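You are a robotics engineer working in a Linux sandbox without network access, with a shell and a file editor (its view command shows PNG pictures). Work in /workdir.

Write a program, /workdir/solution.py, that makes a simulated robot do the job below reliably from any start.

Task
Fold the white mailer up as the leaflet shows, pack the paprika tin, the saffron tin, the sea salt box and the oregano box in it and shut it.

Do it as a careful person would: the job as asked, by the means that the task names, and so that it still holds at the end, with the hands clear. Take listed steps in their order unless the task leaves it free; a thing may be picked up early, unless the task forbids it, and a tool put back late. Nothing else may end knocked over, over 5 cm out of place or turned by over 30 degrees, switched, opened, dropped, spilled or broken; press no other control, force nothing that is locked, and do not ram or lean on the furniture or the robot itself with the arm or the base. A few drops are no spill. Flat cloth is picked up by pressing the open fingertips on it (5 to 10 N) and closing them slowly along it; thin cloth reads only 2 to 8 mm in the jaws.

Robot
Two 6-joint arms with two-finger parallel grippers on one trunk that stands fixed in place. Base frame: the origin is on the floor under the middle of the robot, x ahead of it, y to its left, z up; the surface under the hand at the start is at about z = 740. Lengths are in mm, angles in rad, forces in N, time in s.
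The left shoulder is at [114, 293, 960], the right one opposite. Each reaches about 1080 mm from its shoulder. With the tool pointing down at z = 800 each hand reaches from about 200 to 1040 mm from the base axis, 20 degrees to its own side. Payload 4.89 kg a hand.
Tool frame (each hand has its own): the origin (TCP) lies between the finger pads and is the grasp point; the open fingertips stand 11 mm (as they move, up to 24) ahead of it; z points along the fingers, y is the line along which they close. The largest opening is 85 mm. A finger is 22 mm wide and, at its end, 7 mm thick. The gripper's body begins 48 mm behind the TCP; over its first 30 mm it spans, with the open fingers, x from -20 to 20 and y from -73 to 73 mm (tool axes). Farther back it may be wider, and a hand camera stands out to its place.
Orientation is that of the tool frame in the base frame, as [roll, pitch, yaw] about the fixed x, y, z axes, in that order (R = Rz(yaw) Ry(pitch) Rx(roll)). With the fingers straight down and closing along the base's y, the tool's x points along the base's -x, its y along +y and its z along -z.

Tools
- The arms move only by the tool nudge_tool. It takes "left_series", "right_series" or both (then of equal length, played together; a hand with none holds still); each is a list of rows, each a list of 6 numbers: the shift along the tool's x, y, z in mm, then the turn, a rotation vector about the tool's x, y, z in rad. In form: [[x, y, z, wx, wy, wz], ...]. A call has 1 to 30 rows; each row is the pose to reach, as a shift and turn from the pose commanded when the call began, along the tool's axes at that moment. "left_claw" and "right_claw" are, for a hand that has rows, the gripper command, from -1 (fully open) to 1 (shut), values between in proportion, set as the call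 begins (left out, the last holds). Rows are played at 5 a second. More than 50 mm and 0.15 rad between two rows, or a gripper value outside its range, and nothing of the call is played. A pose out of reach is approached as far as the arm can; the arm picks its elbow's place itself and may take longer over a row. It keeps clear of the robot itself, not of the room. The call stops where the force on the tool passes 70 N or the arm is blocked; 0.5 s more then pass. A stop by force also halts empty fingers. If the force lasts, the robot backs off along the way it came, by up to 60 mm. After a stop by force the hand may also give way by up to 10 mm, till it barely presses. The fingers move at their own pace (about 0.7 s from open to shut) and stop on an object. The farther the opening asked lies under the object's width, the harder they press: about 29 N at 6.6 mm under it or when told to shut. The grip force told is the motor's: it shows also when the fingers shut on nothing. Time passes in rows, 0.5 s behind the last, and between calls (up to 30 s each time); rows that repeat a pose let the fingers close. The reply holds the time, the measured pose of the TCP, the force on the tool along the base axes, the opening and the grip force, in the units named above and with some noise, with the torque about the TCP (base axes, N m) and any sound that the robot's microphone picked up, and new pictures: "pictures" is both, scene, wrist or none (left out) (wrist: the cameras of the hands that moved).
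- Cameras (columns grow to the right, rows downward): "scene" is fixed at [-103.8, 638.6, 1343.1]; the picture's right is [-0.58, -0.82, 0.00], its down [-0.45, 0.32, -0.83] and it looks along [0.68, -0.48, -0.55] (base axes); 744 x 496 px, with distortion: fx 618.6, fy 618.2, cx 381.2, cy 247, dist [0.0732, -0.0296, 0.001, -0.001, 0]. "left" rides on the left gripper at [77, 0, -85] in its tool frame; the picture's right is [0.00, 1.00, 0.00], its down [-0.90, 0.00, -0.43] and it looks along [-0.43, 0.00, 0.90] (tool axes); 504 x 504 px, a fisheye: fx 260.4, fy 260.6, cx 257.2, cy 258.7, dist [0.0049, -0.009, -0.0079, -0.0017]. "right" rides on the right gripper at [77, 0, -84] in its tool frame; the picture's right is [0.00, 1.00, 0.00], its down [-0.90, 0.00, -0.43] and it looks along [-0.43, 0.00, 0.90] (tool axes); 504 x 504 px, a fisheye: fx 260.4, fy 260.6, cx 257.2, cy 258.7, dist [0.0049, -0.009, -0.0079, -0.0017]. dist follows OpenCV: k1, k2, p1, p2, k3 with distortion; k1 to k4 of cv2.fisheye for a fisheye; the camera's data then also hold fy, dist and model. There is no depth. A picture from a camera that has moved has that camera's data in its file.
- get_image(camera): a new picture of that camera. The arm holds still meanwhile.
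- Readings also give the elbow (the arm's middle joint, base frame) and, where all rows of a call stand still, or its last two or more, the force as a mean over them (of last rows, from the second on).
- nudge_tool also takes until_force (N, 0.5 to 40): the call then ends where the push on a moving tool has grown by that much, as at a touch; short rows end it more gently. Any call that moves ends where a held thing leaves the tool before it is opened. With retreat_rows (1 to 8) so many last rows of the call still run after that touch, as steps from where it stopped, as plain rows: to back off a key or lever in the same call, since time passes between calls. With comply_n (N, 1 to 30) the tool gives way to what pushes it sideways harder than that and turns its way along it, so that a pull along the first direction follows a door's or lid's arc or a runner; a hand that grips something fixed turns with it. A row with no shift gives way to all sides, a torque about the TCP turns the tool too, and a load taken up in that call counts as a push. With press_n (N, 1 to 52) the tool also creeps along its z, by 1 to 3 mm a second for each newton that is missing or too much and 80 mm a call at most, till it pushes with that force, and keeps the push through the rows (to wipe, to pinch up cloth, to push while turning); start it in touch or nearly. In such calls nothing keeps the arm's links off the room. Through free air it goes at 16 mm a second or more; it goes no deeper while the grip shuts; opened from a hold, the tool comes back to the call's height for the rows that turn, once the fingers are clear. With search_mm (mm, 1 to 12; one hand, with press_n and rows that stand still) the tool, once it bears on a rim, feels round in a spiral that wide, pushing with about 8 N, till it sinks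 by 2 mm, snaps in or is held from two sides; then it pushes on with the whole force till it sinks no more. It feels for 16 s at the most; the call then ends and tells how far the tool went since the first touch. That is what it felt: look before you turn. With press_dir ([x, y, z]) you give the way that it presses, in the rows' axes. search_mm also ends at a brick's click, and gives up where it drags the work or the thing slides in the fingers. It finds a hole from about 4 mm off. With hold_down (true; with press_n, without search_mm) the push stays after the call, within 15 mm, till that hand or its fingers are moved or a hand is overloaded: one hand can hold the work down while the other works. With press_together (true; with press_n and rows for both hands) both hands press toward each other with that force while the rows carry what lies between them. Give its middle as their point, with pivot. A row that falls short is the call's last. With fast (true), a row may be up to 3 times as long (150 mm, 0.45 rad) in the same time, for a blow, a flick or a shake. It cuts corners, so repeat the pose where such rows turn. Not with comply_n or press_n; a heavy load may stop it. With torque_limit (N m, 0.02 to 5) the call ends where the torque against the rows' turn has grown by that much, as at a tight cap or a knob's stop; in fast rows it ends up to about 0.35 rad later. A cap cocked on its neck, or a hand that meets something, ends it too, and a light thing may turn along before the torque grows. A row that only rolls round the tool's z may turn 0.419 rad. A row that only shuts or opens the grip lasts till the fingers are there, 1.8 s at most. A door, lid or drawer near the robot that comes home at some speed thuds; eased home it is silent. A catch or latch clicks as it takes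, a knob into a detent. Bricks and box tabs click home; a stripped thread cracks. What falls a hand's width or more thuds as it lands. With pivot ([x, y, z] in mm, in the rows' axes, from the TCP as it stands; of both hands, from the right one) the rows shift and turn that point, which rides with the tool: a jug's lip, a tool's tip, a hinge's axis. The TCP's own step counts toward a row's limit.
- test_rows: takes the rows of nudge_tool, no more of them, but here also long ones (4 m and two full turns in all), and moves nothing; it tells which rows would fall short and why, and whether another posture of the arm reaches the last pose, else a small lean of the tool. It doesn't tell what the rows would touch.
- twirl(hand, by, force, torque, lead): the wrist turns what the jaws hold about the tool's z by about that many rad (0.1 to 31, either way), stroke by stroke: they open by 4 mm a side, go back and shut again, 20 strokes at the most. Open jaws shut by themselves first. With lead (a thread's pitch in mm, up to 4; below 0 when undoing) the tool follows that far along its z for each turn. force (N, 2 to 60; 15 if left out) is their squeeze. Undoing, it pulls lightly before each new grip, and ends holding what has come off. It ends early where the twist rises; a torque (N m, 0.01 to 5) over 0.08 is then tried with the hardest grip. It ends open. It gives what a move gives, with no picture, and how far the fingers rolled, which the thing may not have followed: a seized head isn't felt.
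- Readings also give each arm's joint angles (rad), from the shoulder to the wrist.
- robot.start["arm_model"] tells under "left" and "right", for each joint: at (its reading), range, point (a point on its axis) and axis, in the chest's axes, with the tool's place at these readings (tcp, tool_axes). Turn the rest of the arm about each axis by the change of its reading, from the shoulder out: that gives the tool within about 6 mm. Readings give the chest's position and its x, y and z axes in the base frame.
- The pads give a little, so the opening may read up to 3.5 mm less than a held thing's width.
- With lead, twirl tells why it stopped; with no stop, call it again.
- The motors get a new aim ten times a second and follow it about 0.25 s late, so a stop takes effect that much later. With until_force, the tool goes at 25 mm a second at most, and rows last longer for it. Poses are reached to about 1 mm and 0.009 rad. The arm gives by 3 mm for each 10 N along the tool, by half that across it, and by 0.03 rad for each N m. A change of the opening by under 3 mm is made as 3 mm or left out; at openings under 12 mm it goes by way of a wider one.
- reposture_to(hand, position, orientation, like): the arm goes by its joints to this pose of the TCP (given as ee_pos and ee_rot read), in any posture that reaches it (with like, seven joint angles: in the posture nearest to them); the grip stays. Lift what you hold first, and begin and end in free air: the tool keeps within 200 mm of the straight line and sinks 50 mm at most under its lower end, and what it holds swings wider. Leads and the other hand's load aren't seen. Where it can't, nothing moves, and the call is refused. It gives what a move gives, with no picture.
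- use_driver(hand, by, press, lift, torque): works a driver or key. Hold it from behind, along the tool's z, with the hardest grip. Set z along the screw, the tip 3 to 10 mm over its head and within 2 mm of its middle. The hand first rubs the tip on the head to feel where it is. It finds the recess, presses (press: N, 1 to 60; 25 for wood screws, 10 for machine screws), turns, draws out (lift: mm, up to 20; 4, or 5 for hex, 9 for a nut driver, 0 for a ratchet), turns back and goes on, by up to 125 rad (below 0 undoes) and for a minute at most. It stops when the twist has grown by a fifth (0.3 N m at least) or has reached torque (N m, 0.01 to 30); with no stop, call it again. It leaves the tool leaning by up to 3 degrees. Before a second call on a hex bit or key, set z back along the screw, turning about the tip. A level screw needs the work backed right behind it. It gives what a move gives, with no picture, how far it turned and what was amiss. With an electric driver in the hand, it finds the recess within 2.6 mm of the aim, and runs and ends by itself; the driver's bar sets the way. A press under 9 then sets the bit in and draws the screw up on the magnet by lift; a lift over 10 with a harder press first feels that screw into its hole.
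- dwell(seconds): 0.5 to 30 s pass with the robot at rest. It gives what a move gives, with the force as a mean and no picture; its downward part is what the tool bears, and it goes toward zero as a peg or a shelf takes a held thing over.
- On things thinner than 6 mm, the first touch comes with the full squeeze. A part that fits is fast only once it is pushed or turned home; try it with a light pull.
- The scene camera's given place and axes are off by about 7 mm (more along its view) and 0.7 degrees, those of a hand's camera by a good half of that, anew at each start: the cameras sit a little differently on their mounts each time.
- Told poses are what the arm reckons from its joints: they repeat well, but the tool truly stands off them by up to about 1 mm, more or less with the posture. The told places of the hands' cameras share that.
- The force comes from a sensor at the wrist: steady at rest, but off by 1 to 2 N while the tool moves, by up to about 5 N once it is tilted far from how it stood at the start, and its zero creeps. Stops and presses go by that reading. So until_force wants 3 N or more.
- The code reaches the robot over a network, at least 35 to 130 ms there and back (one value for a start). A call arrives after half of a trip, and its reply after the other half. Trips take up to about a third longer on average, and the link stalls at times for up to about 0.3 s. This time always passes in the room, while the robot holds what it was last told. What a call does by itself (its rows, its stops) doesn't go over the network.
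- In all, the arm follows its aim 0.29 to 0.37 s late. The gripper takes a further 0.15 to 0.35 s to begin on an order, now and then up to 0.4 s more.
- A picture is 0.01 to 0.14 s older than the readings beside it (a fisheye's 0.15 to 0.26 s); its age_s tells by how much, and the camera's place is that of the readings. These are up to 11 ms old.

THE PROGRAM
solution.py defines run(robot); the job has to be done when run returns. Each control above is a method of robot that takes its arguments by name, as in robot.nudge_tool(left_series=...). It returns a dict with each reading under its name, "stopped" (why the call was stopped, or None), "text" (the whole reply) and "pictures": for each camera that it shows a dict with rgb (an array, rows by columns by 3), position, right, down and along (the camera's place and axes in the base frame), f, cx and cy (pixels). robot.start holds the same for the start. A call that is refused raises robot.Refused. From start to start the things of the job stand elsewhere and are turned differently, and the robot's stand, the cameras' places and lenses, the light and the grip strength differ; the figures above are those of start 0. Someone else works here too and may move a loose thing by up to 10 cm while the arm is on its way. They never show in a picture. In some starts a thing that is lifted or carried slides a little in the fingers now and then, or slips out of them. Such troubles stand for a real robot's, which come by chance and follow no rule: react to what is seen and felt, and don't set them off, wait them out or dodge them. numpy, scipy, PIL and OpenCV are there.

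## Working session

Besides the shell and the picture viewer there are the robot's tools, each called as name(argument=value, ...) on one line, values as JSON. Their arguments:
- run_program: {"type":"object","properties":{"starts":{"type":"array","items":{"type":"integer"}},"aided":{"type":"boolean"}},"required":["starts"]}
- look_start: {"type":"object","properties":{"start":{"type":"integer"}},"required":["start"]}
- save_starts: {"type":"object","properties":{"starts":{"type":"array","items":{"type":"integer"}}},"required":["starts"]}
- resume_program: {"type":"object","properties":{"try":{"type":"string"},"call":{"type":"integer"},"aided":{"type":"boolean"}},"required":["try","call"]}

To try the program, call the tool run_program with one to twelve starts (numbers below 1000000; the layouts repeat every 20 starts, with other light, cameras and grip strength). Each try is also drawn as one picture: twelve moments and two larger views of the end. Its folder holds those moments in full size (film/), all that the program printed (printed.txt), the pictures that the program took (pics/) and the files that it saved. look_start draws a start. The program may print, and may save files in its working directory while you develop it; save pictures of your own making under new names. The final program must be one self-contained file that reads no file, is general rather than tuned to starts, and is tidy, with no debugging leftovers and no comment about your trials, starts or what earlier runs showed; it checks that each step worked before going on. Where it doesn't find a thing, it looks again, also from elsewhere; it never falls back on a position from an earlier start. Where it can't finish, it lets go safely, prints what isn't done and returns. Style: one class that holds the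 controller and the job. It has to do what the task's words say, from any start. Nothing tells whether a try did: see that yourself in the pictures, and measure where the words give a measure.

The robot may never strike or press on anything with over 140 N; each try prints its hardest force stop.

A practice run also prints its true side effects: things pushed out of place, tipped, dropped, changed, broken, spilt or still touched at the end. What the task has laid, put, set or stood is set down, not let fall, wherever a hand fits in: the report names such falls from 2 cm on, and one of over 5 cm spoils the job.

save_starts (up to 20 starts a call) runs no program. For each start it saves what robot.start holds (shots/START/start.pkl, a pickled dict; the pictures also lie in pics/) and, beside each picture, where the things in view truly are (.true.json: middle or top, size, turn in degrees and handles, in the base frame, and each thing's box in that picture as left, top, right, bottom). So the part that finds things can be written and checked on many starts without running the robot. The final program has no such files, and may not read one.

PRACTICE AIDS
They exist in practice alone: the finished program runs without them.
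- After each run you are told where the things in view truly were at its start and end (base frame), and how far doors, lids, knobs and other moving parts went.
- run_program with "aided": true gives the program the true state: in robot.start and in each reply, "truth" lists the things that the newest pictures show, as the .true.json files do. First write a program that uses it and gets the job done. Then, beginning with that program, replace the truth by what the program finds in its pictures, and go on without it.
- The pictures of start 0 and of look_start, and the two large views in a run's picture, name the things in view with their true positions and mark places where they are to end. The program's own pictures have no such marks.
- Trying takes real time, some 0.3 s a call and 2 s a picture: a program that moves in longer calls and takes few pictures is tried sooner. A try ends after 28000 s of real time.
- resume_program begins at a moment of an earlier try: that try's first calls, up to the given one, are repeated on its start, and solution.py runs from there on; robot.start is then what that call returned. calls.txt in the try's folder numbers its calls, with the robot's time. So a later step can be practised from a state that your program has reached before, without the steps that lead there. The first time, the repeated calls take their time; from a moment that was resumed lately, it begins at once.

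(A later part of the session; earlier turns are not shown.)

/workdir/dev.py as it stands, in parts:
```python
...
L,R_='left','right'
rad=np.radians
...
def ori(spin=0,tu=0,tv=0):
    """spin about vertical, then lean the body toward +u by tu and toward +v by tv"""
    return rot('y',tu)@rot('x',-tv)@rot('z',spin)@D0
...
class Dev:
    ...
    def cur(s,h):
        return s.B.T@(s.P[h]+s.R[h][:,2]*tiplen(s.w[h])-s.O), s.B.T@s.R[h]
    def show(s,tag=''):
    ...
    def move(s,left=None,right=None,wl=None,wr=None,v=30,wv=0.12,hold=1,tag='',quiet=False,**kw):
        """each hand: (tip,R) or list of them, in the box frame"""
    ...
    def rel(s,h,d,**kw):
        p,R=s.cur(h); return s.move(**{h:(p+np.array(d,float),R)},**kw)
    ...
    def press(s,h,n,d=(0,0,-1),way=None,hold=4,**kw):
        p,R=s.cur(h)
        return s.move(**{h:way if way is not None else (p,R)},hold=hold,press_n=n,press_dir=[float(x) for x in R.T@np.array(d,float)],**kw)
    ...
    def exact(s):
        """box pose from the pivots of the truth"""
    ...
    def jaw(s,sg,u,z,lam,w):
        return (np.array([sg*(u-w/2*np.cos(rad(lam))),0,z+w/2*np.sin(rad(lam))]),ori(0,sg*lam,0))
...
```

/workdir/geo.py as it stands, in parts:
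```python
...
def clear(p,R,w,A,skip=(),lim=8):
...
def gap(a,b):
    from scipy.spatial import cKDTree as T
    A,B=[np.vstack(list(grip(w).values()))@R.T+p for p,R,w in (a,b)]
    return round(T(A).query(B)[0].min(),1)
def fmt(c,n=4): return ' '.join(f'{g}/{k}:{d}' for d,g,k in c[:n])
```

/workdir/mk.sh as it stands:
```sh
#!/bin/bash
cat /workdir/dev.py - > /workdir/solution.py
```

View /workdir/v/a.png

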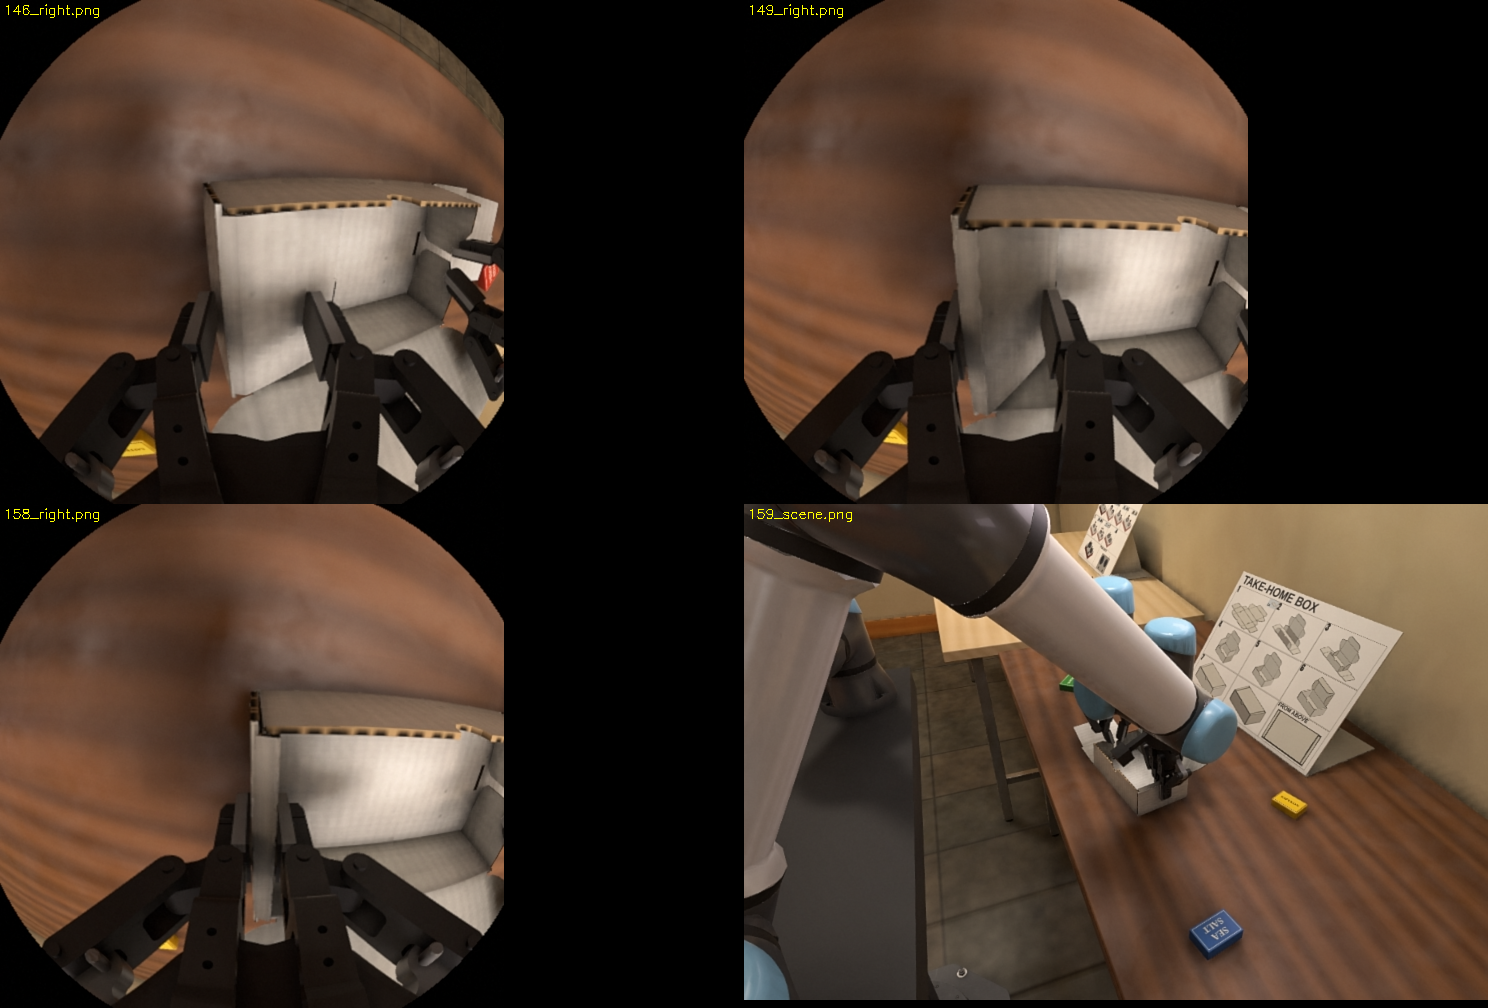

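```bash
cd /workdir && ./mk.sh <<'EOF'
def run(robot):
    s=Dev(robot); s.exact(); s.w[R_]=9
    s.move(wr=5,hold=5,pictures='wrist',tag='w5')
    for n in (8,16,28):
        s.press(R_,n,hold=8,pictures='wrist',tag=f'p{n}')
    s.move(wr=12,hold=5,pictures='wrist',tag='w12')
    s.move(wr=25,hold=5,pictures='wrist',tag='w25')
EOF
```

```text
(no output)
```

resume_program(try="027_start13", call=123, aided=true)

```text
start 13: the program ran to its end; ended at 327 s after 6 calls; force stops 0; side effects: kit box right inner is still touched; kit box left front ear is still touched; kit box left back ear is still touched; picture: runs/028_start13/film.png
truly, at the start (base frame, mm): white mailer middle [554.0, 11.0, 741.0], turned -80.0 degrees; paprika tin middle [562.0, 277.0, 749.0], turned 56.0 degrees; white mailer inside top [558.0, 12.0, 743.0], turned -80.0 degrees; saffron tin middle [785.0, -158.0, 748.0], turned -69.0 degrees; sea salt box middle [536.0, -345.0, 749.0], turned -167.0 degrees; oregano box middle [537.0, 426.0, 749.0], turned -129.0 degrees; white mailer left inner wall middle [524.0, 183.0, 741.0], turned to -0.0 degrees (shut 90.0, open 0.0); white mailer left wall top middle [529.0, 154.0, 741.0], turned to -0.0 degrees (shut 90.0, open 0.0); white mailer right inner wall middle [585.0, -160.0, 741.0], turned to -0.0 degrees (shut 90.0, open 0.0); white mailer right wall top middle [580.0, -131.0, 741.0], turned to -0.0 degrees (shut 90.0, open 0.0); white mailer left outer wall middle [534.0, 125.0, 741.0], turned to -0.0 degrees (shut 90.0, open 0.0); white mailer left back ear middle [611.0, 130.0, 741.0], turned to 0.0 degrees (shut 90.0, open 0.0); white mailer right back ear middle [648.0, -81.0, 741.0], turned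 to 0.0 degrees (shut 90.0, open 0.0); white mailer right outer wall middle [574.0, -102.0, 741.0], turned to -0.0 degrees (shut 90.0, open 0.0); white mailer right lid wing middle [724.0, -56.0, 741.0], turned to 0.0 degrees (shut 90.0, open 0.0); white mailer left front ear middle [460.0, 104.0, 741.0], turned to -0.0 degrees (shut 90.0, open 0.0)
truly, at the end (base frame, mm): white mailer middle [558.0, 9.0, 742.0], turned -80.0 degrees; paprika tin middle [563.0, 277.0, 749.0], turned 56.0 degrees; white mailer inside top [562.0, 10.0, 743.0], turned -80.0 degrees; saffron tin middle [785.0, -158.0, 748.0], turned -69.0 degrees; sea salt box middle [536.0, -345.0, 749.0], turned -167.0 degrees; oregano box middle [537.0, 426.0, 749.0], turned -129.0 degrees; white mailer right outer wall middle [573.0, -78.0, 768.0], turned to 89.4 degrees (shut 90.0, open 0.0); white mailer right inner wall middle [571.0, -68.0, 772.0], turned to 105.5 degrees (shut 90.0, open 0.0); white mailer right wall top middle [573.0, -75.0, 796.0], turned to 64.2 degrees (shut 90.0, open 0.0); white mailer right back ear middle [601.0, -70.0, 766.0], turned to 89.4 degrees (shut 90.0, open 0.0); white mailer right front ear middle [545.0, -80.0, 766.0], turned to 89.4 degrees (shut 90.0, open 0.0); white mailer left back ear middle [572.0, 101.0, 766.0], turned to 80.2 degrees (shut 90.0, open 0.0); white mailer left front ear middle [515.0, 91.0, 766.0], turned to 81.5 degrees (shut 90.0, open 0.0); white mailer left outer wall middle [539.0, 122.0, 745.0], turned to 8.5 degrees (shut 90.0, open 0.0); white mailer left wall top middle [534.0, 151.0, 750.0], turned to 3.4 degrees (shut 90.0, open 0.0); white mailer left lid wing middle [614.0, 116.0, 840.0], turned to -0.0 degrees (shut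 90.0, open 0.0)
truly, parts that move: white mailer left inner wall turns from 90 (shut) to 0 (open) degrees: -0 at the start, -0 to 7.4 on the way, 7.2 at the end; white mailer left wall top turns from 90 (shut) to 0 (open) degrees: -0 at the start, -0 to 3.6 on the way, 3.4 at the end; white mailer right inner wall turns from 90 (shut) to 0 (open) degrees: -0 at the start, -0 to 111.6 on the way, 105.5 at the end; white mailer right wall top turns from 90 (shut) to 0 (open) degrees: -0 at the start, -0 to 68.7 on the way, 64.2 at the end; white mailer left outer wall turns from 90 (shut) to 0 (open) degrees: -0 at the start, -0 to 45.4 on the way, 8.5 at the end; white mailer left back ear turns from 90 (shut) to 0 (open) degrees: 0 at the start, 0 to 80.5 on the way, 80.2 at the end; white mailer right back ear turns from 90 (shut) to 0 (open) degrees: 0 at the start, 0 to 90 on the way, 89.4 at the end; white mailer right outer wall turns from 90 (shut) to 0 (open) degrees: -0 at the start, -0 to 90.5 on the way, 89.4 at the end
   box [558.2   9.2] -80.3 6
w5      (l 0,0,16) R 85.0,0.4,24.4 F -0.5,0.2,0.3 w9 | Lt=3 Lo=9 Ri=112 Rt=68 Ro=90 LFe=82 RFe=90 LBe=80 RBe=90 box=558,9,-80,1
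p8      (l 1,0,15) R 85.4,0.4,22.8 F 0.9,-0.6,7.1 w9 | Lt=3 Lo=9 Ri=112 Rt=68 Ro=90 LFe=82 RFe=90 LBe=80 RBe=90 box=558,9,-80,0
p16     (l 1,-0,15) R 85.3,0.5,22.7 F 1.4,-2.9,15.5 w9 | Lt=3 Lo=9 Ri=112 Rt=68 Ro=90 LFe=82 RFe=90 LBe=80 RBe=90 box=558,9,-80,0
p28     (l 1,-0,15) R 85.1,1.8,8.7 F 0.9,-1.3,19.6 w9 | Li=7 Lt=3 Lo=9 Ri=111 Rt=69 Ro=90 LFe=82 RFe=90 LBe=80 RBe=90 box=558,9,-80,0
w12     (l 1,-0,15) R 85.1,2.0,8.2 F -0.9,0.4,0.7 w12 | Li=7 Lt=3 Lo=9 Ri=111 Rt=68 Ro=90 LFe=82 RFe=90 LBe=80 RBe=90 box=558,9,-80,0
w25     (l 1,-0,15) R 85.0,1.8,9.1 F -0.7,0.6,0.5 w25 | Li=7 Lt=3 Lo=8 Ri=106 Rt=64 Ro=89 LFe=82 RFe=89 LBe=80 RBe=89 box=558,9,-80,0
```

```bash
cd /workdir && python - <<'EOF'
import cv2,glob,numpy as np
fs=sorted(glob.glob('runs/028_start13/pics/*_right.png')); print(fs)
ims=[cv2.resize(cv2.imread(f)[150:440,200:360],None,fx=3,fy=3,interpolation=cv2.INTER_CUBIC) for f in (fs[-6],fs[-3],fs[-1])]
im=np.hstack(ims); im=(255*(im/255.)**0.7).astype(np.uint8); cv2.imwrite('v/a.png',im)
EOF
```

```text
['runs/028_start13/pics/160_right.png', 'runs/028_start13/pics/161_right.png', 'runs/028_start13/pics/162_right.png', 'runs/028_start13/pics/163_right.png', 'runs/028_start13/pics/164_right.png', 'runs/028_start13/pics/166_right.png', 'runs/028_start13/pics/167_right.png']
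```

View /workdir/v/a.png

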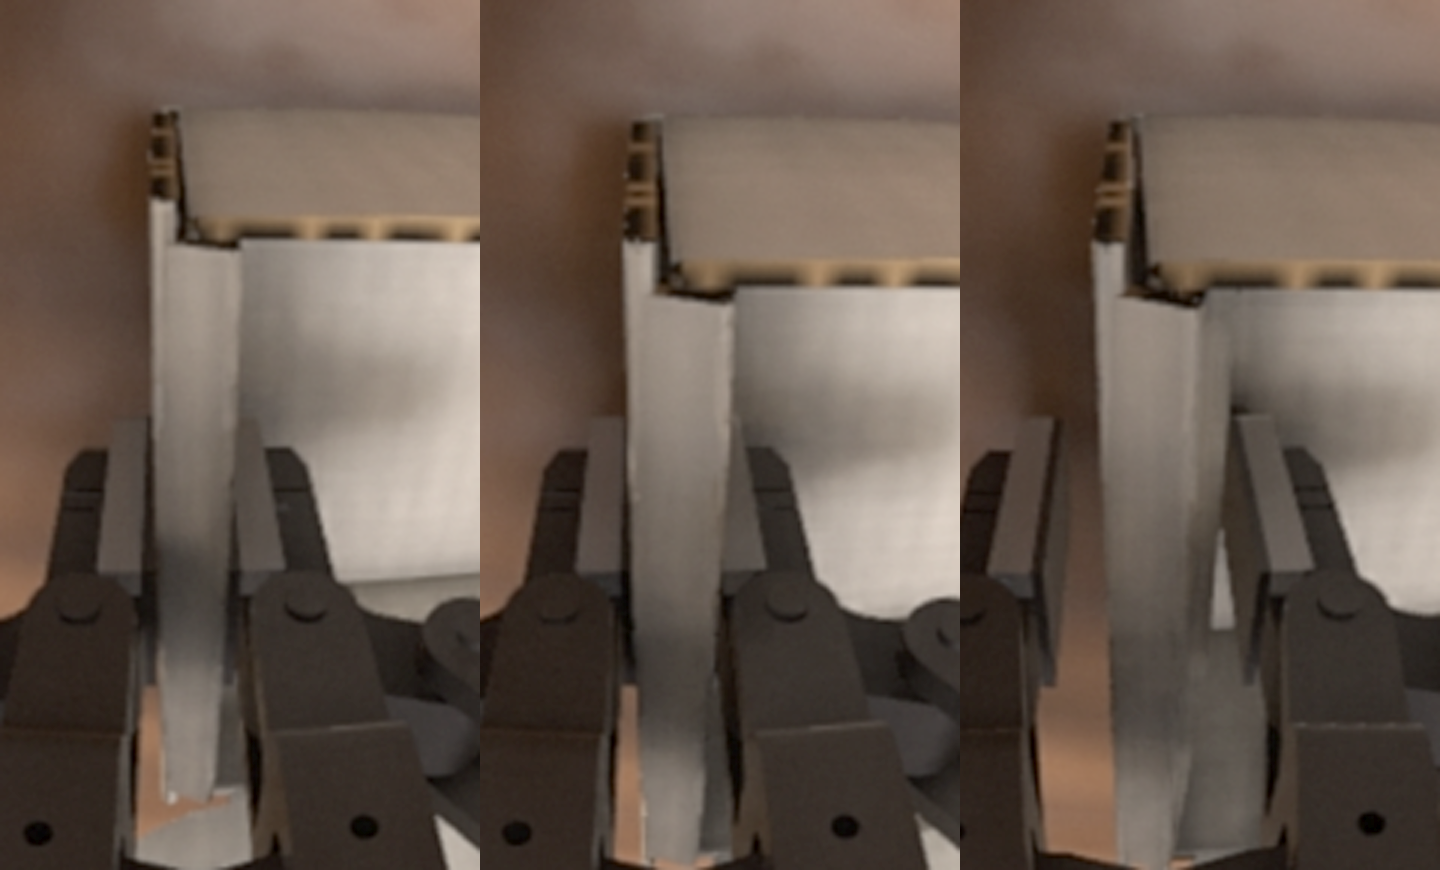

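```bash
cd /workdir && ./mk.sh <<'EOF'
def run(robot):
    s=Dev(robot); s.exact(); s.w[R_]=9; s.w[L]=30
    for up in (2,2,2,2):
        s.move(wr=12,hold=3,quiet=True)
        s.rel(L,[0,0,up],hold=3,pictures='both',tag='relax')
        s.move(wr=0,hold=5,quiet=True)
        s.rel(R_,[0,0,-5],v=1.5,hold=3,pictures='both',tag='drag')
        s.move(wr=12,hold=3,quiet=True); s.rel(R_,[0,0,5],quiet=True)
    s.move(wr=25,hold=5,pictures='wrist',tag='w25')
EOF
```

```text
(no output)
```

resume_program(try="027_start13", call=123, aided=true)

```text
start 13: the program ran to its end; ended at 361 s after 25 calls; force stops 0; side effects: kit box left front ear is still touched; kit box left back ear is still touched; kit box right inner is still touched; picture: runs/029_start13/film.png
truly, at the start (base frame, mm): white mailer middle [554.0, 11.0, 741.0], turned -80.0 degrees; paprika tin middle [562.0, 277.0, 749.0], turned 56.0 degrees; white mailer inside top [558.0, 12.0, 743.0], turned -80.0 degrees; saffron tin middle [785.0, -158.0, 748.0], turned -69.0 degrees; sea salt box middle [536.0, -345.0, 749.0], turned -167.0 degrees; oregano box middle [537.0, 426.0, 749.0], turned -129.0 degrees; white mailer left inner wall middle [524.0, 183.0, 741.0], turned to -0.0 degrees (shut 90.0, open 0.0); white mailer left wall top middle [529.0, 154.0, 741.0], turned to -0.0 degrees (shut 90.0, open 0.0); white mailer right inner wall middle [585.0, -160.0, 741.0], turned to -0.0 degrees (shut 90.0, open 0.0); white mailer right wall top middle [580.0, -131.0, 741.0], turned to -0.0 degrees (shut 90.0, open 0.0); white mailer left outer wall middle [534.0, 125.0, 741.0], turned to -0.0 degrees (shut 90.0, open 0.0); white mailer left back ear middle [611.0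, 130.0, 741.0], turned to 0.0 degrees (shut 90.0, open 0.0); white mailer right back ear middle [648.0, -81.0, 741.0], turned to 0.0 degrees (shut 90.0, open 0.0); white mailer right outer wall middle [574.0, -102.0, 741.0], turned to -0.0 degrees (shut 90.0, open 0.0); white mailer right lid wing middle [724.0, -56.0, 741.0], turned to 0.0 degrees (shut 90.0, open 0.0); white mailer left front ear middle [460.0, 104.0, 741.0], turned to -0.0 degrees (shut 90.0, open 0.0)
truly, at the end (base frame, mm): white mailer middle [558.0, 8.0, 741.0], turned -80.0 degrees; paprika tin middle [563.0, 277.0, 749.0], turned 56.0 degrees; white mailer inside top [562.0, 8.0, 743.0], turned -80.0 degrees; saffron tin middle [785.0, -158.0, 748.0], turned -69.0 degrees; sea salt box middle [536.0, -345.0, 749.0], turned -167.0 degrees; oregano box middle [537.0, 426.0, 749.0], turned -129.0 degrees; white mailer right wall top middle [573.0, -78.0, 796.0], turned to 57.1 degrees (shut 90.0, open 0.0); white mailer right inner wall middle [571.0, -66.0, 774.0], turned to 103.7 degrees (shut 90.0, open 0.0); white mailer right outer wall middle [573.0, -80.0, 768.0], turned to 88.4 degrees (shut 90.0, open 0.0); white mailer right front ear middle [543.0, -81.0, 767.0], turned to 89.3 degrees (shut 90.0, open 0.0); white mailer left front ear middle [513.0, 91.0, 767.0], turned to 76.8 degrees (shut 90.0, open 0.0); white mailer left back ear middle [573.0, 102.0, 767.0], turned to 75.7 degrees (shut 90.0, open 0.0); white mailer left outer wall middle [539.0, 120.0, 748.0], turned to 13.3 degrees (shut 90.0, open 0.0); white mailer left wall top middle [535.0, 149.0, 755.0], turned to 3.3 degrees (shut 90.0, open 0.0); white mailer left lid wing middle [619.0, 115.0, 839.0], turned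 to -0.0 degrees (shut 90.0, open 0.0); white mailer left inner wall middle [530.0, 175.0, 766.0], turned to 7.2 degrees (shut 90.0, open 0.0)
truly, parts that move: white mailer left inner wall turns from 90 (shut) to 0 (open) degrees: -0 at the start, -0 to 7.2 on the way, 7.2 at the end; white mailer left wall top turns from 90 (shut) to 0 (open) degrees: -0 at the start, -0 to 3.4 on the way, 3.3 at the end; white mailer right inner wall turns from 90 (shut) to 0 (open) degrees: -0 at the start, -0 to 118.9 on the way, 103.7 at the end; white mailer right wall top turns from 90 (shut) to 0 (open) degrees: -0 at the start, -0 to 68.4 on the way, 57.1 at the end; white mailer left outer wall turns from 90 (shut) to 0 (open) degrees: -0 at the start, -0 to 13.3 on the way, 13.3 at the end; white mailer left back ear turns from 90 (shut) to 0 (open) degrees: 0 at the start, 0 to 80.4 on the way, 75.7 at the end; white mailer right back ear turns from 90 (shut) to 0 (open) degrees: 0 at the start, 0 to 0 on the way, 0 at the end; white mailer right outer wall turns from 90 (shut) to 0 (open) degrees: -0 at the start, -0 to 90.5 on the way, 88.4 at the end
   box [558.2   9.2] -80.3 6
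relax   L -89.3,0.2,37.8 F 1.8,-0.4,12.0 w34 | Lt=3 Lo=9 Ri=108 Rt=67 Ro=90 LFe=82 RFe=90 LBe=80 box=558,9,-80,1
drag    (l 2,-0,12) R 85.1,0.5,23.3 F 0.7,-1.4,7.8 w9 | Lt=3 Lo=9 Ri=112 Rt=68 Ro=90 LFe=81 RFe=90 LBe=80 box=558,9,-80,0
relax   L -89.7,0.2,37.8 F 0.3,0.7,7.5 w33 | Lt=3 Lo=9 Ri=110 Rt=66 Ro=90 LFe=81 RFe=90 LBe=80 box=559,9,-80,0
drag    (l 1,1,7) R 85.6,0.6,23.4 F 1.0,-2.1,7.1 w9 | Lt=3 Lo=9 Ri=113 Rt=67 Ro=90 LFe=81 RFe=90 LBe=80 box=558,9,-80,0
relax   L -90.0,-0.7,38.6 F 0.3,-0.0,4.4 w32 | Li=7 Lt=3 Lo=12 Ri=110 Rt=64 Ro=90 LFe=79 RFe=90 LBe=78 box=558,8,-80,0
drag    (l -0,0,5) R 85.6,0.4,23.5 F 1.5,-2.0,9.0 w9 | Li=7 Lt=3 Lo=13 Ri=116 Rt=63 Ro=90 LFe=79 RFe=90 LBe=78 box=558,9,-80,0
relax   L -90.8,-0.7,40.2 F -0.4,-0.1,3.6 w32 | Li=7 Lt=3 Lo=13 Ri=112 Rt=60 Ro=90 LFe=76 RFe=90 LBe=75 box=559,7,-80,0
drag    R 85.6,0.3,23.5 F 1.8,-3.2,9.5 w9 | Li=7 Lt=3 Lo=13 Ri=119 Rt=61 Ro=90 LFe=78 RFe=90 LBe=77 box=558,8,-80,0
w25     (l -0,-0,4) R 85.0,0.1,25.4 F -0.4,-0.4,0.5 w25 | Li=7 Lt=3 Lo=13 Ri=104 Rt=57 Ro=88 LFe=77 RFe=89 LBe=76 box=558,8,-80,0
```

```bash
cd /workdir && ./mk.sh <<'EOF'
def run(robot):
    s=Dev(robot); s.exact(); s.w[R_]=44; h=R_; J=lambda *a: s.jaw(1,*a)
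    def close(z,lam,w0,w):
        s.move(right=J(90.3+(w0-w)/2*np.cos(rad(lam)),z-(w0-w)/2*np.sin(rad(lam)),lam,w0),quiet=True,hold=0)
        s.move(right=J(90.3,z,lam,w),wr=w,hold=3,pictures='wrist',tag=f'w{w}')
    close(46,45,44,34); close(46,45,34,24)
    for a in ((46,30),(44,15),(40,5),(33,0),(25,0)):
        s.move(right=J(90.3,*a,24),v=4,pictures='wrist',tag=f'roll{a}')
    close(25,0,24,17); close(25,0,17,12); close(25,0,12,7)
    s.move(wr=25,hold=5,pictures='wrist',tag='w25')
EOF
```

```text
(no output)
```

resume_program(try="027_start13", call=110, aided=true)

```text
start 13: the program ran to its end; ended at 339 s after 16 calls; force stops 0; side effects: kit box right side is still touched; kit box left front ear is still touched; kit box left back ear is still touched; kit box right inner is still touched; picture: runs/030_start13/film.png
truly, at the start (base frame, mm): white mailer middle [554.0, 11.0, 741.0], turned -80.0 degrees; paprika tin middle [562.0, 277.0, 749.0], turned 56.0 degrees; white mailer inside top [558.0, 12.0, 743.0], turned -80.0 degrees; saffron tin middle [785.0, -158.0, 748.0], turned -69.0 degrees; sea salt box middle [536.0, -345.0, 749.0], turned -167.0 degrees; oregano box middle [537.0, 426.0, 749.0], turned -129.0 degrees; white mailer left inner wall middle [524.0, 183.0, 741.0], turned to -0.0 degrees (shut 90.0, open 0.0); white mailer left wall top middle [529.0, 154.0, 741.0], turned to -0.0 degrees (shut 90.0, open 0.0); white mailer right inner wall middle [585.0, -160.0, 741.0], turned to -0.0 degrees (shut 90.0, open 0.0); white mailer right wall top middle [580.0, -131.0, 741.0], turned to -0.0 degrees (shut 90.0, open 0.0); white mailer left outer wall middle [534.0, 125.0, 741.0], turned to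 -0.0 degrees (shut 90.0, open 0.0); white mailer left back ear middle [611.0, 130.0, 741.0], turned to 0.0 degrees (shut 90.0, open 0.0); white mailer right back ear middle [648.0, -81.0, 741.0], turned to 0.0 degrees (shut 90.0, open 0.0); white mailer right outer wall middle [574.0, -102.0, 741.0], turned to -0.0 degrees (shut 90.0, open 0.0); white mailer right lid wing middle [724.0, -56.0, 741.0], turned to 0.0 degrees (shut 90.0, open 0.0); white mailer left front ear middle [460.0, 104.0, 741.0], turned to -0.0 degrees (shut 90.0, open 0.0)
truly, at the end (base frame, mm): white mailer middle [559.0, 9.0, 741.0], turned -80.0 degrees; paprika tin middle [563.0, 277.0, 749.0], turned 56.0 degrees; white mailer inside top [563.0, 10.0, 743.0], turned -80.0 degrees; saffron tin middle [785.0, -158.0, 748.0], turned -69.0 degrees; sea salt box middle [536.0, -345.0, 749.0], turned -167.0 degrees; oregano box middle [537.0, 426.0, 749.0], turned -129.0 degrees; white mailer right wall top middle [574.0, -80.0, 795.0], turned to 77.0 degrees (shut 90.0, open 0.0); white mailer right inner wall middle [569.0, -52.0, 797.0], turned to 18.5 degrees (shut 90.0, open 0.0); white mailer right outer wall middle [574.0, -81.0, 768.0], turned to 84.0 degrees (shut 90.0, open 0.0); white mailer left front ear middle [516.0, 91.0, 766.0], turned to 81.4 degrees (shut 90.0, open 0.0); white mailer right back ear middle [601.0, -70.0, 766.0], turned to 89.3 degrees (shut 90.0, open 0.0); white mailer left back ear middle [571.0, 101.0, 766.0], turned to 79.6 degrees (shut 90.0, open 0.0); white mailer right front ear middle [546.0, -80.0, 766.0], turned to 89.5 degrees (shut 90.0, open 0.0); white mailer left outer wall middle [539.0, 122.0, 742.0], turned to 0.5 degrees (shut 90.0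, open 0.0); white mailer left wall top middle [534.0, 152.0, 742.0], turned to 3.4 degrees (shut 90.0, open 0.0); white mailer right lid wing middle [645.0, -74.0, 840.0], turned to 0.0 degrees (shut 90.0, open 0.0)
truly, parts that move: white mailer left inner wall turns from 90 (shut) to 0 (open) degrees: -0 at the start, -0 to 7.4 on the way, 7.3 at the end; white mailer left wall top turns from 90 (shut) to 0 (open) degrees: -0 at the start, -0 to 3.6 on the way, 3.4 at the end; white mailer right inner wall turns from 90 (shut) to 0 (open) degrees: -0 at the start, -0 to 25.1 on the way, 18.5 at the end; white mailer right wall top turns from 90 (shut) to 0 (open) degrees: -0 at the start, -0 to 78.3 on the way, 77 at the end; white mailer left outer wall turns from 90 (shut) to 0 (open) degrees: -0 at the start, -0 to 45.4 on the way, 0.5 at the end; white mailer left back ear turns from 90 (shut) to 0 (open) degrees: 0 at the start, 0 to 80.5 on the way, 79.6 at the end; white mailer right back ear turns from 90 (shut) to 0 (open) degrees: 0 at the start, 0 to 90 on the way, 89.3 at the end; white mailer right outer wall turns from 90 (shut) to 0 (open) degrees: -0 at the start, -0 to 90.5 on the way, 84 at the end
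   box [558.1   9.1] -80.1 5
w34     (l 0,0,16) R 77.8,-0.6,58.2 F -1.8,-1.1,3.8 w34 | Lt=3 Lo=0 Ri=25 Rt=36 Ro=90 LFe=82 RFe=90 LBe=80 RBe=90 box=558,9,-80,0
w24     (l 1,-0,16) R 80.9,-0.2,55.5 F -1.7,-0.9,5.1 w25 | Lo=0 Ri=24 Rt=47 Ro=89 LFe=82 RFe=90 LBe=80 RBe=90 box=558,9,-80,0
roll(46, 30) (l 1,-0,16) R 79.8,-0.4,54.3 F -1.4,0.7,3.7 w24 STOP:stopped in row 3 (right hand): the held thing left the tool; the commanded pose is now the | Lo=0 Ri=21 Rt=58 Ro=90 LFe=82 RFe=90 LBe=80 RBe=90 box=558,9,-80,0
roll(44, 15) (l 2,-0,15) R 78.3,-0.0,52.9 F 1.5,-4.7,14.6 w25 | Lt=3 Lo=0 Ri=23 Rt=70 Ro=90 LFe=82 RFe=90 LBe=80 RBe=90 box=558,9,-80,0
roll(40, 5) (l -0,-0,15) R 75.6,0.1,52.9 F -4.0,-5.8,29.2 w30 | Lt=3 Lo=0 Ri=22 Rt=71 Ro=90 LFe=82 RFe=90 LBe=80 RBe=90 box=559,9,-80,0
roll(33, 0) (l 1,-0,15) R 80.4,1.4,38.4 F 7.1,0.8,14.0 w32 | Lt=3 Lo=1 Ri=17 Rt=76 Ro=89 LFe=82 RFe=90 LBe=80 RBe=89 box=559,9,-80,0
roll(25, 0) (l 1,-0,15) R 79.2,1.2,29.8 F 3.9,0.8,11.6 w36 | Lt=3 Lo=1 Ri=19 Rt=74 Ro=89 LFe=82 RFe=90 LBe=80 RBe=89 box=559,9,-80,0
w17     (l 1,-0,15) R 80.4,1.3,29.7 F -1.3,0.2,10.6 w34 | Lt=3 Lo=1 Ri=19 Rt=74 Ro=89 LFe=82 RFe=90 LBe=80 RBe=89 box=559,9,-80,0
w12     (l -1,-0,16) R 82.4,1.2,29.7 F -3.4,0.7,10.2 w34 | Lt=3 Lo=0 Ri=19 Rt=76 Ro=87 LFe=82 RFe=90 LBe=80 RBe=89 box=559,9,-80,0
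w7      (l -0,-1,15) R 85.3,1.2,29.4 F -3.4,0.6,10.2 w34 | Lt=3 Lo=0 Ri=19 Rt=78 Ro=84 LFe=82 RFe=90 LBe=80 RBe=89 box=559,9,-80,0
w25     (l -0,-1,15) R 85.5,1.1,31.3 F 0.3,0.5,2.2 w34 | Lt=3 Lo=0 Ri=18 Rt=77 Ro=84 LFe=81 RFe=90 LBe=80 RBe=89 box=559,9,-80,0
```

```bash
cd /workdir && ./mk.sh <<'EOF'
def run(robot):
    s=Dev(robot); s.exact(); s.w[R_]=9; s.w[L]=30
    s.move(wr=12,hold=3,quiet=True)
    s.move(right=([84.7,22,26],ori(0,0,-42)),pictures='wrist',tag='tilt')
    s.rel(L,[0,0,4],hold=3,pictures='wrist',tag='relax')
    s.rel(R_,[0,0,-16],v=1.5,until_force=8,pictures='both',tag='touch')
    for n in (15,30,45):
        s.press(R_,n,hold=6,pictures='wrist',tag=f'p{n}')
    s.move(wr=0,hold=5,pictures='wrist',tag='w0')
    s.move(wr=25,hold=5,pictures='wrist',tag='w25')
    s.rel(R_,[0,0,25],hold=3,pictures='both',tag='up')
EOF
```

```text
(no output)
```

resume_program(try="027_start13", call=123, aided=true)

```text
start 13: the program ran to its end; ended at 335 s after 10 calls; force stops 0; side effects: kit box right inner is still touched; kit box left front ear is still touched; kit box left back ear is still touched; picture: runs/031_start13/film.png
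truly, at the start (base frame, mm): white mailer middle [554.0, 11.0, 741.0], turned -80.0 degrees; paprika tin middle [562.0, 277.0, 749.0], turned 56.0 degrees; white mailer inside top [558.0, 12.0, 743.0], turned -80.0 degrees; saffron tin middle [785.0, -158.0, 748.0], turned -69.0 degrees; sea salt box middle [536.0, -345.0, 749.0], turned -167.0 degrees; oregano box middle [537.0, 426.0, 749.0], turned -129.0 degrees; white mailer left inner wall middle [524.0, 183.0, 741.0], turned to -0.0 degrees (shut 90.0, open 0.0); white mailer left wall top middle [529.0, 154.0, 741.0], turned to -0.0 degrees (shut 90.0, open 0.0); white mailer right inner wall middle [585.0, -160.0, 741.0], turned to -0.0 degrees (shut 90.0, open 0.0); white mailer right wall top middle [580.0, -131.0, 741.0], turned to -0.0 degrees (shut 90.0, open 0.0); white mailer left outer wall middle [534.0, 125.0, 741.0], turned to -0.0 degrees (shut 90.0, open 0.0); white mailer left back ear middle [611.0, 130.0, 741.0], turned to 0.0 degrees (shut 90.0, open 0.0); white mailer right back ear middle [648.0, -81.0, 741.0], turned to 0.0 degrees (shut 90.0, open 0.0); white mailer right outer wall middle [574.0, -102.0, 741.0], turned to -0.0 degrees (shut 90.0, open 0.0); white mailer right lid wing middle [724.0, -56.0, 741.0], turned to 0.0 degrees (shut 90.0, open 0.0); white mailer left front ear middle [460.0, 104.0, 741.0], turned to -0.0 degrees (shut 90.0, open 0.0)
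truly, at the end (base frame, mm): white mailer middle [562.0, 8.0, 743.0], turned -78.0 degrees; paprika tin middle [563.0, 277.0, 749.0], turned 56.0 degrees; white mailer inside top [566.0, 9.0, 744.0], turned -78.0 degrees; saffron tin middle [785.0, -158.0, 748.0], turned -69.0 degrees; sea salt box middle [536.0, -345.0, 749.0], turned -167.0 degrees; white mailer right outer wall middle [580.0, -78.0, 771.0], turned to 89.2 degrees (shut 90.0, open 0.0); white mailer right inner wall middle [577.0, -67.0, 775.0], turned to 105.7 degrees (shut 90.0, open 0.0); white mailer right wall top middle [579.0, -75.0, 799.0], turned to 63.6 degrees (shut 90.0, open 0.0); white mailer right front ear middle [551.0, -81.0, 769.0], turned to 89.4 degrees (shut 90.0, open 0.0); white mailer left front ear middle [515.0, 90.0, 766.0], turned to 78.8 degrees (shut 90.0, open 0.0); white mailer left back ear middle [572.0, 102.0, 766.0], turned to 79.6 degrees (shut 90.0, open 0.0); white mailer left outer wall middle [539.0, 121.0, 745.0], turned to 8.3 degrees (shut 90.0, open 0.0); white mailer left wall top middle [533.0, 150.0, 749.0], turned to 3.4 degrees (shut 90.0, open 0.0); white mailer left lid wing middle [613.0, 119.0, 839.0], turned to -0.0 degrees (shut 90.0, open 0.0); white mailer left inner wall middle [527.0, 177.0, 757.0], turned to 7.2 degrees (shut 90.0, open 0.0); white mailer back wall middle [611.0, 19.0, 770.0], turned to 91.6 degrees (shut 90.0, open 0.0)
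truly, parts that move: white mailer left inner wall turns from 90 (shut) to 0 (open) degrees: -0 at the start, -0 to 7.2 on the way, 7.2 at the end; white mailer left wall top turns from 90 (shut) to 0 (open) degrees: -0 at the start, -0 to 3.4 on the way, 3.4 at the end; white mailer right inner wall turns from 90 (shut) to 0 (open) degrees: -0 at the start, -0 to 113.3 on the way, 105.7 at the end; white mailer right wall top turns from 90 (shut) to 0 (open) degrees: -0 at the start, -0 to 70.6 on the way, 63.6 at the end; white mailer left outer wall turns from 90 (shut) to 0 (open) degrees: -0 at the start, -0 to 8.9 on the way, 8.3 at the end; white mailer left back ear turns from 90 (shut) to 0 (open) degrees: 0 at the start, 0 to 80.4 on the way, 79.6 at the end; white mailer right back ear turns from 90 (shut) to 0 (open) degrees: 0 at the start, 0 to 0 on the way, 0 at the end; white mailer right outer wall turns from 90 (shut) to 0 (open) degrees: -0 at the start, -0 to 90 on the way, 89.2 at the end
   box [558.2   9.2] -80.3 6
tilt    (l 0,0,16) R 85.2,21.8,26.3 F -0.4,1.4,2.0 w13 | Li=7 Lt=3 Lo=8 Ri=113 Rt=62 Ro=90 LFe=80 RFe=90 LBe=80 box=561,9,-78,0
relax   L -89.2,0.2,36.2 F 2.4,0.3,7.6 w32 | Li=7 Lt=3 Lo=8 Ri=113 Rt=62 Ro=90 LFe=80 RFe=90 LBe=80 box=561,9,-78,0
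touch   (l 0,1,7) R 85.3,22.1,11.5 F -0.5,2.5,4.8 w13 | Li=7 Lt=3 Lo=8 Ri=111 Rt=66 Ro=90 B=92 LFe=80 RFe=90 LBe=80 box=561,9,-78,0
p15     (l 0,1,7) R 85.0,21.8,10.1 F -0.1,1.5,13.2 w13 | Li=7 Lt=3 Lo=8 Ri=107 Rt=71 Ro=90 B=92 LFe=80 RFe=90 LBe=80 box=561,9,-78,0
p30     (l 0,1,7) R 84.9,21.7,9.8 F -0.0,-0.2,28.0 w13 | Li=7 Lt=3 Lo=8 Ri=107 Rt=70 Ro=90 F=91 LFe=80 RFe=90 LBe=80 box=562,9,-78,0
p45     (l 0,1,7) R 84.7,21.8,9.8 F 0.7,-0.2,43.5 w13 | Li=7 Lt=3 Lo=8 Ri=107 Rt=70 Ro=90 B=92 LFe=79 RFe=90 LBe=80 box=562,9,-78,0
w0      (l 0,0,7) R 85.2,22.0,9.9 F 1.1,0.0,46.8 w10 | Li=7 Lt=3 Lo=8 Ri=110 Rt=70 Ro=90 B=92 LFe=79 RFe=90 LBe=80 box=561,9,-78,0
w25     (l 0,-0,8) R 85.8,20.9,10.6 F 0.4,2.0,3.4 w25 | Li=7 Lt=3 Lo=8 Ri=104 Rt=67 Ro=90 B=92 LFe=79 RFe=90 LBe=80 box=562,8,-79,0
up      (l -1,0,8) R 84.8,21.9,16.3 F 0.0,1.7,0.3 w25 | Li=7 Lt=3 Lo=8 Ri=106 Rt=64 Ro=89 B=92 LFe=79 RFe=89 LBe=80 box=562,8,-78,1
```

```bash
cd /workdir && cat > t1.py <<'EOF'
from geo import *
A=dict(F=89,B=89,lid=-28,Ro=90,Rt=70,Ri=110,RFe=90,RBe=90,LFe=80,LBe=80,Lo=45)
for rv,rt in ((-12,-25),(-10,-35),(-20,-20),(-25,-10)):
  Rr=(np.array([85,rv,20.]),ori(0,0,rt),11)
  print(rv,rt,fmt(clear(*Rr,A,skip=('Ro','Ri','Rt','RFe','RBe'),lim=15)))
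  for lv,tu,tv in ((25,-30,0),(30,-25,0),(30,-40,0),(20,-45,0),(30,-15,0)):
    Ll=(np.array([85+11*np.cos(rad(tu))-2 if 0 else 78,lv,60.]),ori(-90,tu,tv),0)
    print('   ',lv,tu,gap(Rr,Ll),fmt(clear(*Ll,A,skip=('Ro','Ri','Rt','RFe','RBe'),lim=15)))
EOF
python t1.py
```

```text
-12 -25 fol+/F:1.5 fol-/Ro:2.9 fol+/Ri:3.1 fol-/Rt:3.7
    25 -30 1.4 cpl+/lid:4.8 cpl+/tuck:12.5 fol+/lid:13.5 pad+/lid:13.8
    30 -25 1.2 cpl+/lid:2.6 cpl+/tuck:7.5 pad+/lid:10.0 fol+/lid:10.4
    30 -40 13.1 cpl+/lid:-1.3 fol+/lid:6.1 cam/lid:7.1 cpl+/tuck:7.7
    20 -45 5.1 cpl+/lid:1.0 cam/lid:10.2 cam/B:10.3 fol+/lid:13.2
    30 -15 0.4 cpl+/lid:6.2 cpl+/tuck:7.5 pad+/lid:11.1 pad+/Rw:12.5
-10 -35 fol+/F:-1.3 cpl+/F:1.0 fol-/Ro:2.8 fol+/Ri:3.1
    25 -30 4.4 cpl+/lid:4.8 cpl+/tuck:12.5 fol+/lid:13.5 pad+/lid:13.8
    30 -25 1.3 cpl+/lid:2.6 cpl+/tuck:7.5 pad+/lid:10.0 fol+/lid:10.4
    30 -40 17.0 cpl+/lid:-1.3 fol+/lid:6.1 cam/lid:7.1 cpl+/tuck:7.7
    20 -45 17.9 cpl+/lid:1.0 cam/lid:10.2 cam/B:10.3 fol+/lid:13.2
    30 -15 1.0 cpl+/lid:6.2 cpl+/tuck:7.5 pad+/lid:11.1 pad+/Rw:12.5
-20 -20 fol+/F:3.0 cpl+/F:3.9 fol+/Ri:4.3 fol-/Ro:4.5
    25 -30 2.3 cpl+/lid:4.8 cpl+/tuck:12.5 fol+/lid:13.5 pad+/lid:13.8
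    30 -25 1.0 cpl+/lid:2.6 cpl+/tuck:7.5 pad+/lid:10.0 fol+/lid:10.4
    30 -40 12.2 cpl+/lid:-1.3 fol+/lid:6.1 cam/lid:7.1 cpl+/tuck:7.7
    20 -45 4.3 cpl+/lid:1.0 cam/lid:10.2 cam/B:10.3 fol+/lid:13.2
    30 -15 0.8 cpl+/lid:6.2 cpl+/tuck:7.5 pad+/lid:11.1 pad+/Rw:12.5
-25 -10 fol+/F:6.2 fol+/Rt:7.4 fol+/Ri:7.5 cpl+/F:7.6
    25 -30 0.8 cpl+/lid:4.8 cpl+/tuck:12.5 fol+/lid:13.5 pad+/lid:13.8
    30 -25 0.5 cpl+/lid:2.6 cpl+/tuck:7.5 pad+/lid:10.0 fol+/lid:10.4
    30 -40 0.7 cpl+/lid:-1.3 fol+/lid:6.1 cam/lid:7.1 cpl+/tuck:7.7
    20 -45 0.2 cpl+/lid:1.0 cam/lid:10.2 cam/B:10.3 fol+/lid:13.2
    30 -15 0.6 cpl+/lid:6.2 cpl+/tuck:7.5 pad+/lid:11.1 pad+/Rw:12.5
```

```bash
cd /workdir && ./mk.sh <<'EOF'
def run(robot):
    s=Dev(robot); s.exact(); s.w[L]=30; h=R_; J=lambda *a: s.jaw(1,*a)
    s.moved=[L]; s.show('now')
    p,R=s.cur(L); s.move(left=(p+[0,0,4.5],R),wl=37,hold=4,pictures='both',tag='back')
    sg=1
    def at(o):
        c,n=np.cos(rad(o)),np.sin(rad(o)); r=np.interp(o,[40,90],[92,87])
        return J(88.3+r*c+25,1.35+r*n-41,60,44)
    p,R=at(38)
    s.move(**{h:[(p+[sg*40,0,90],R),(p+[sg*40,0,0],R),(p,R)]},wr=44,quiet=True)
    s.move(**{h:[at(o) for o in np.linspace(38,90,9)[1:]]},pictures='both',tag='o90')
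    s.move(right=[J(90.3,46,60,44),J(90.3,46,45,44)],v=6,pictures='both',tag='roll45')
    def close(z,lam,w0,w):
        s.move(right=J(90.3+(w0-w)/2*np.cos(rad(lam)),z-(w0-w)/2*np.sin(rad(lam)),lam,w0),quiet=True,hold=0)
        s.move(right=J(90.3,z,lam,w),wr=w,hold=3,pictures='wrist',tag=f'w{w}')
    close(46,45,44,36); close(46,45,36,28)
    for a in ((46,30),(44,15),(40,5),(33,0),(25,0)):
        s.move(right=J(90.3,*a,28),v=4,pictures='both',tag=f'roll{a}')
    close(25,0,28,20); close(25,0,20,13); close(25,0,13,7)
    s.move(wr=25,hold=5,pictures='wrist',tag='w25')
EOF
```

```text
(no output)
```

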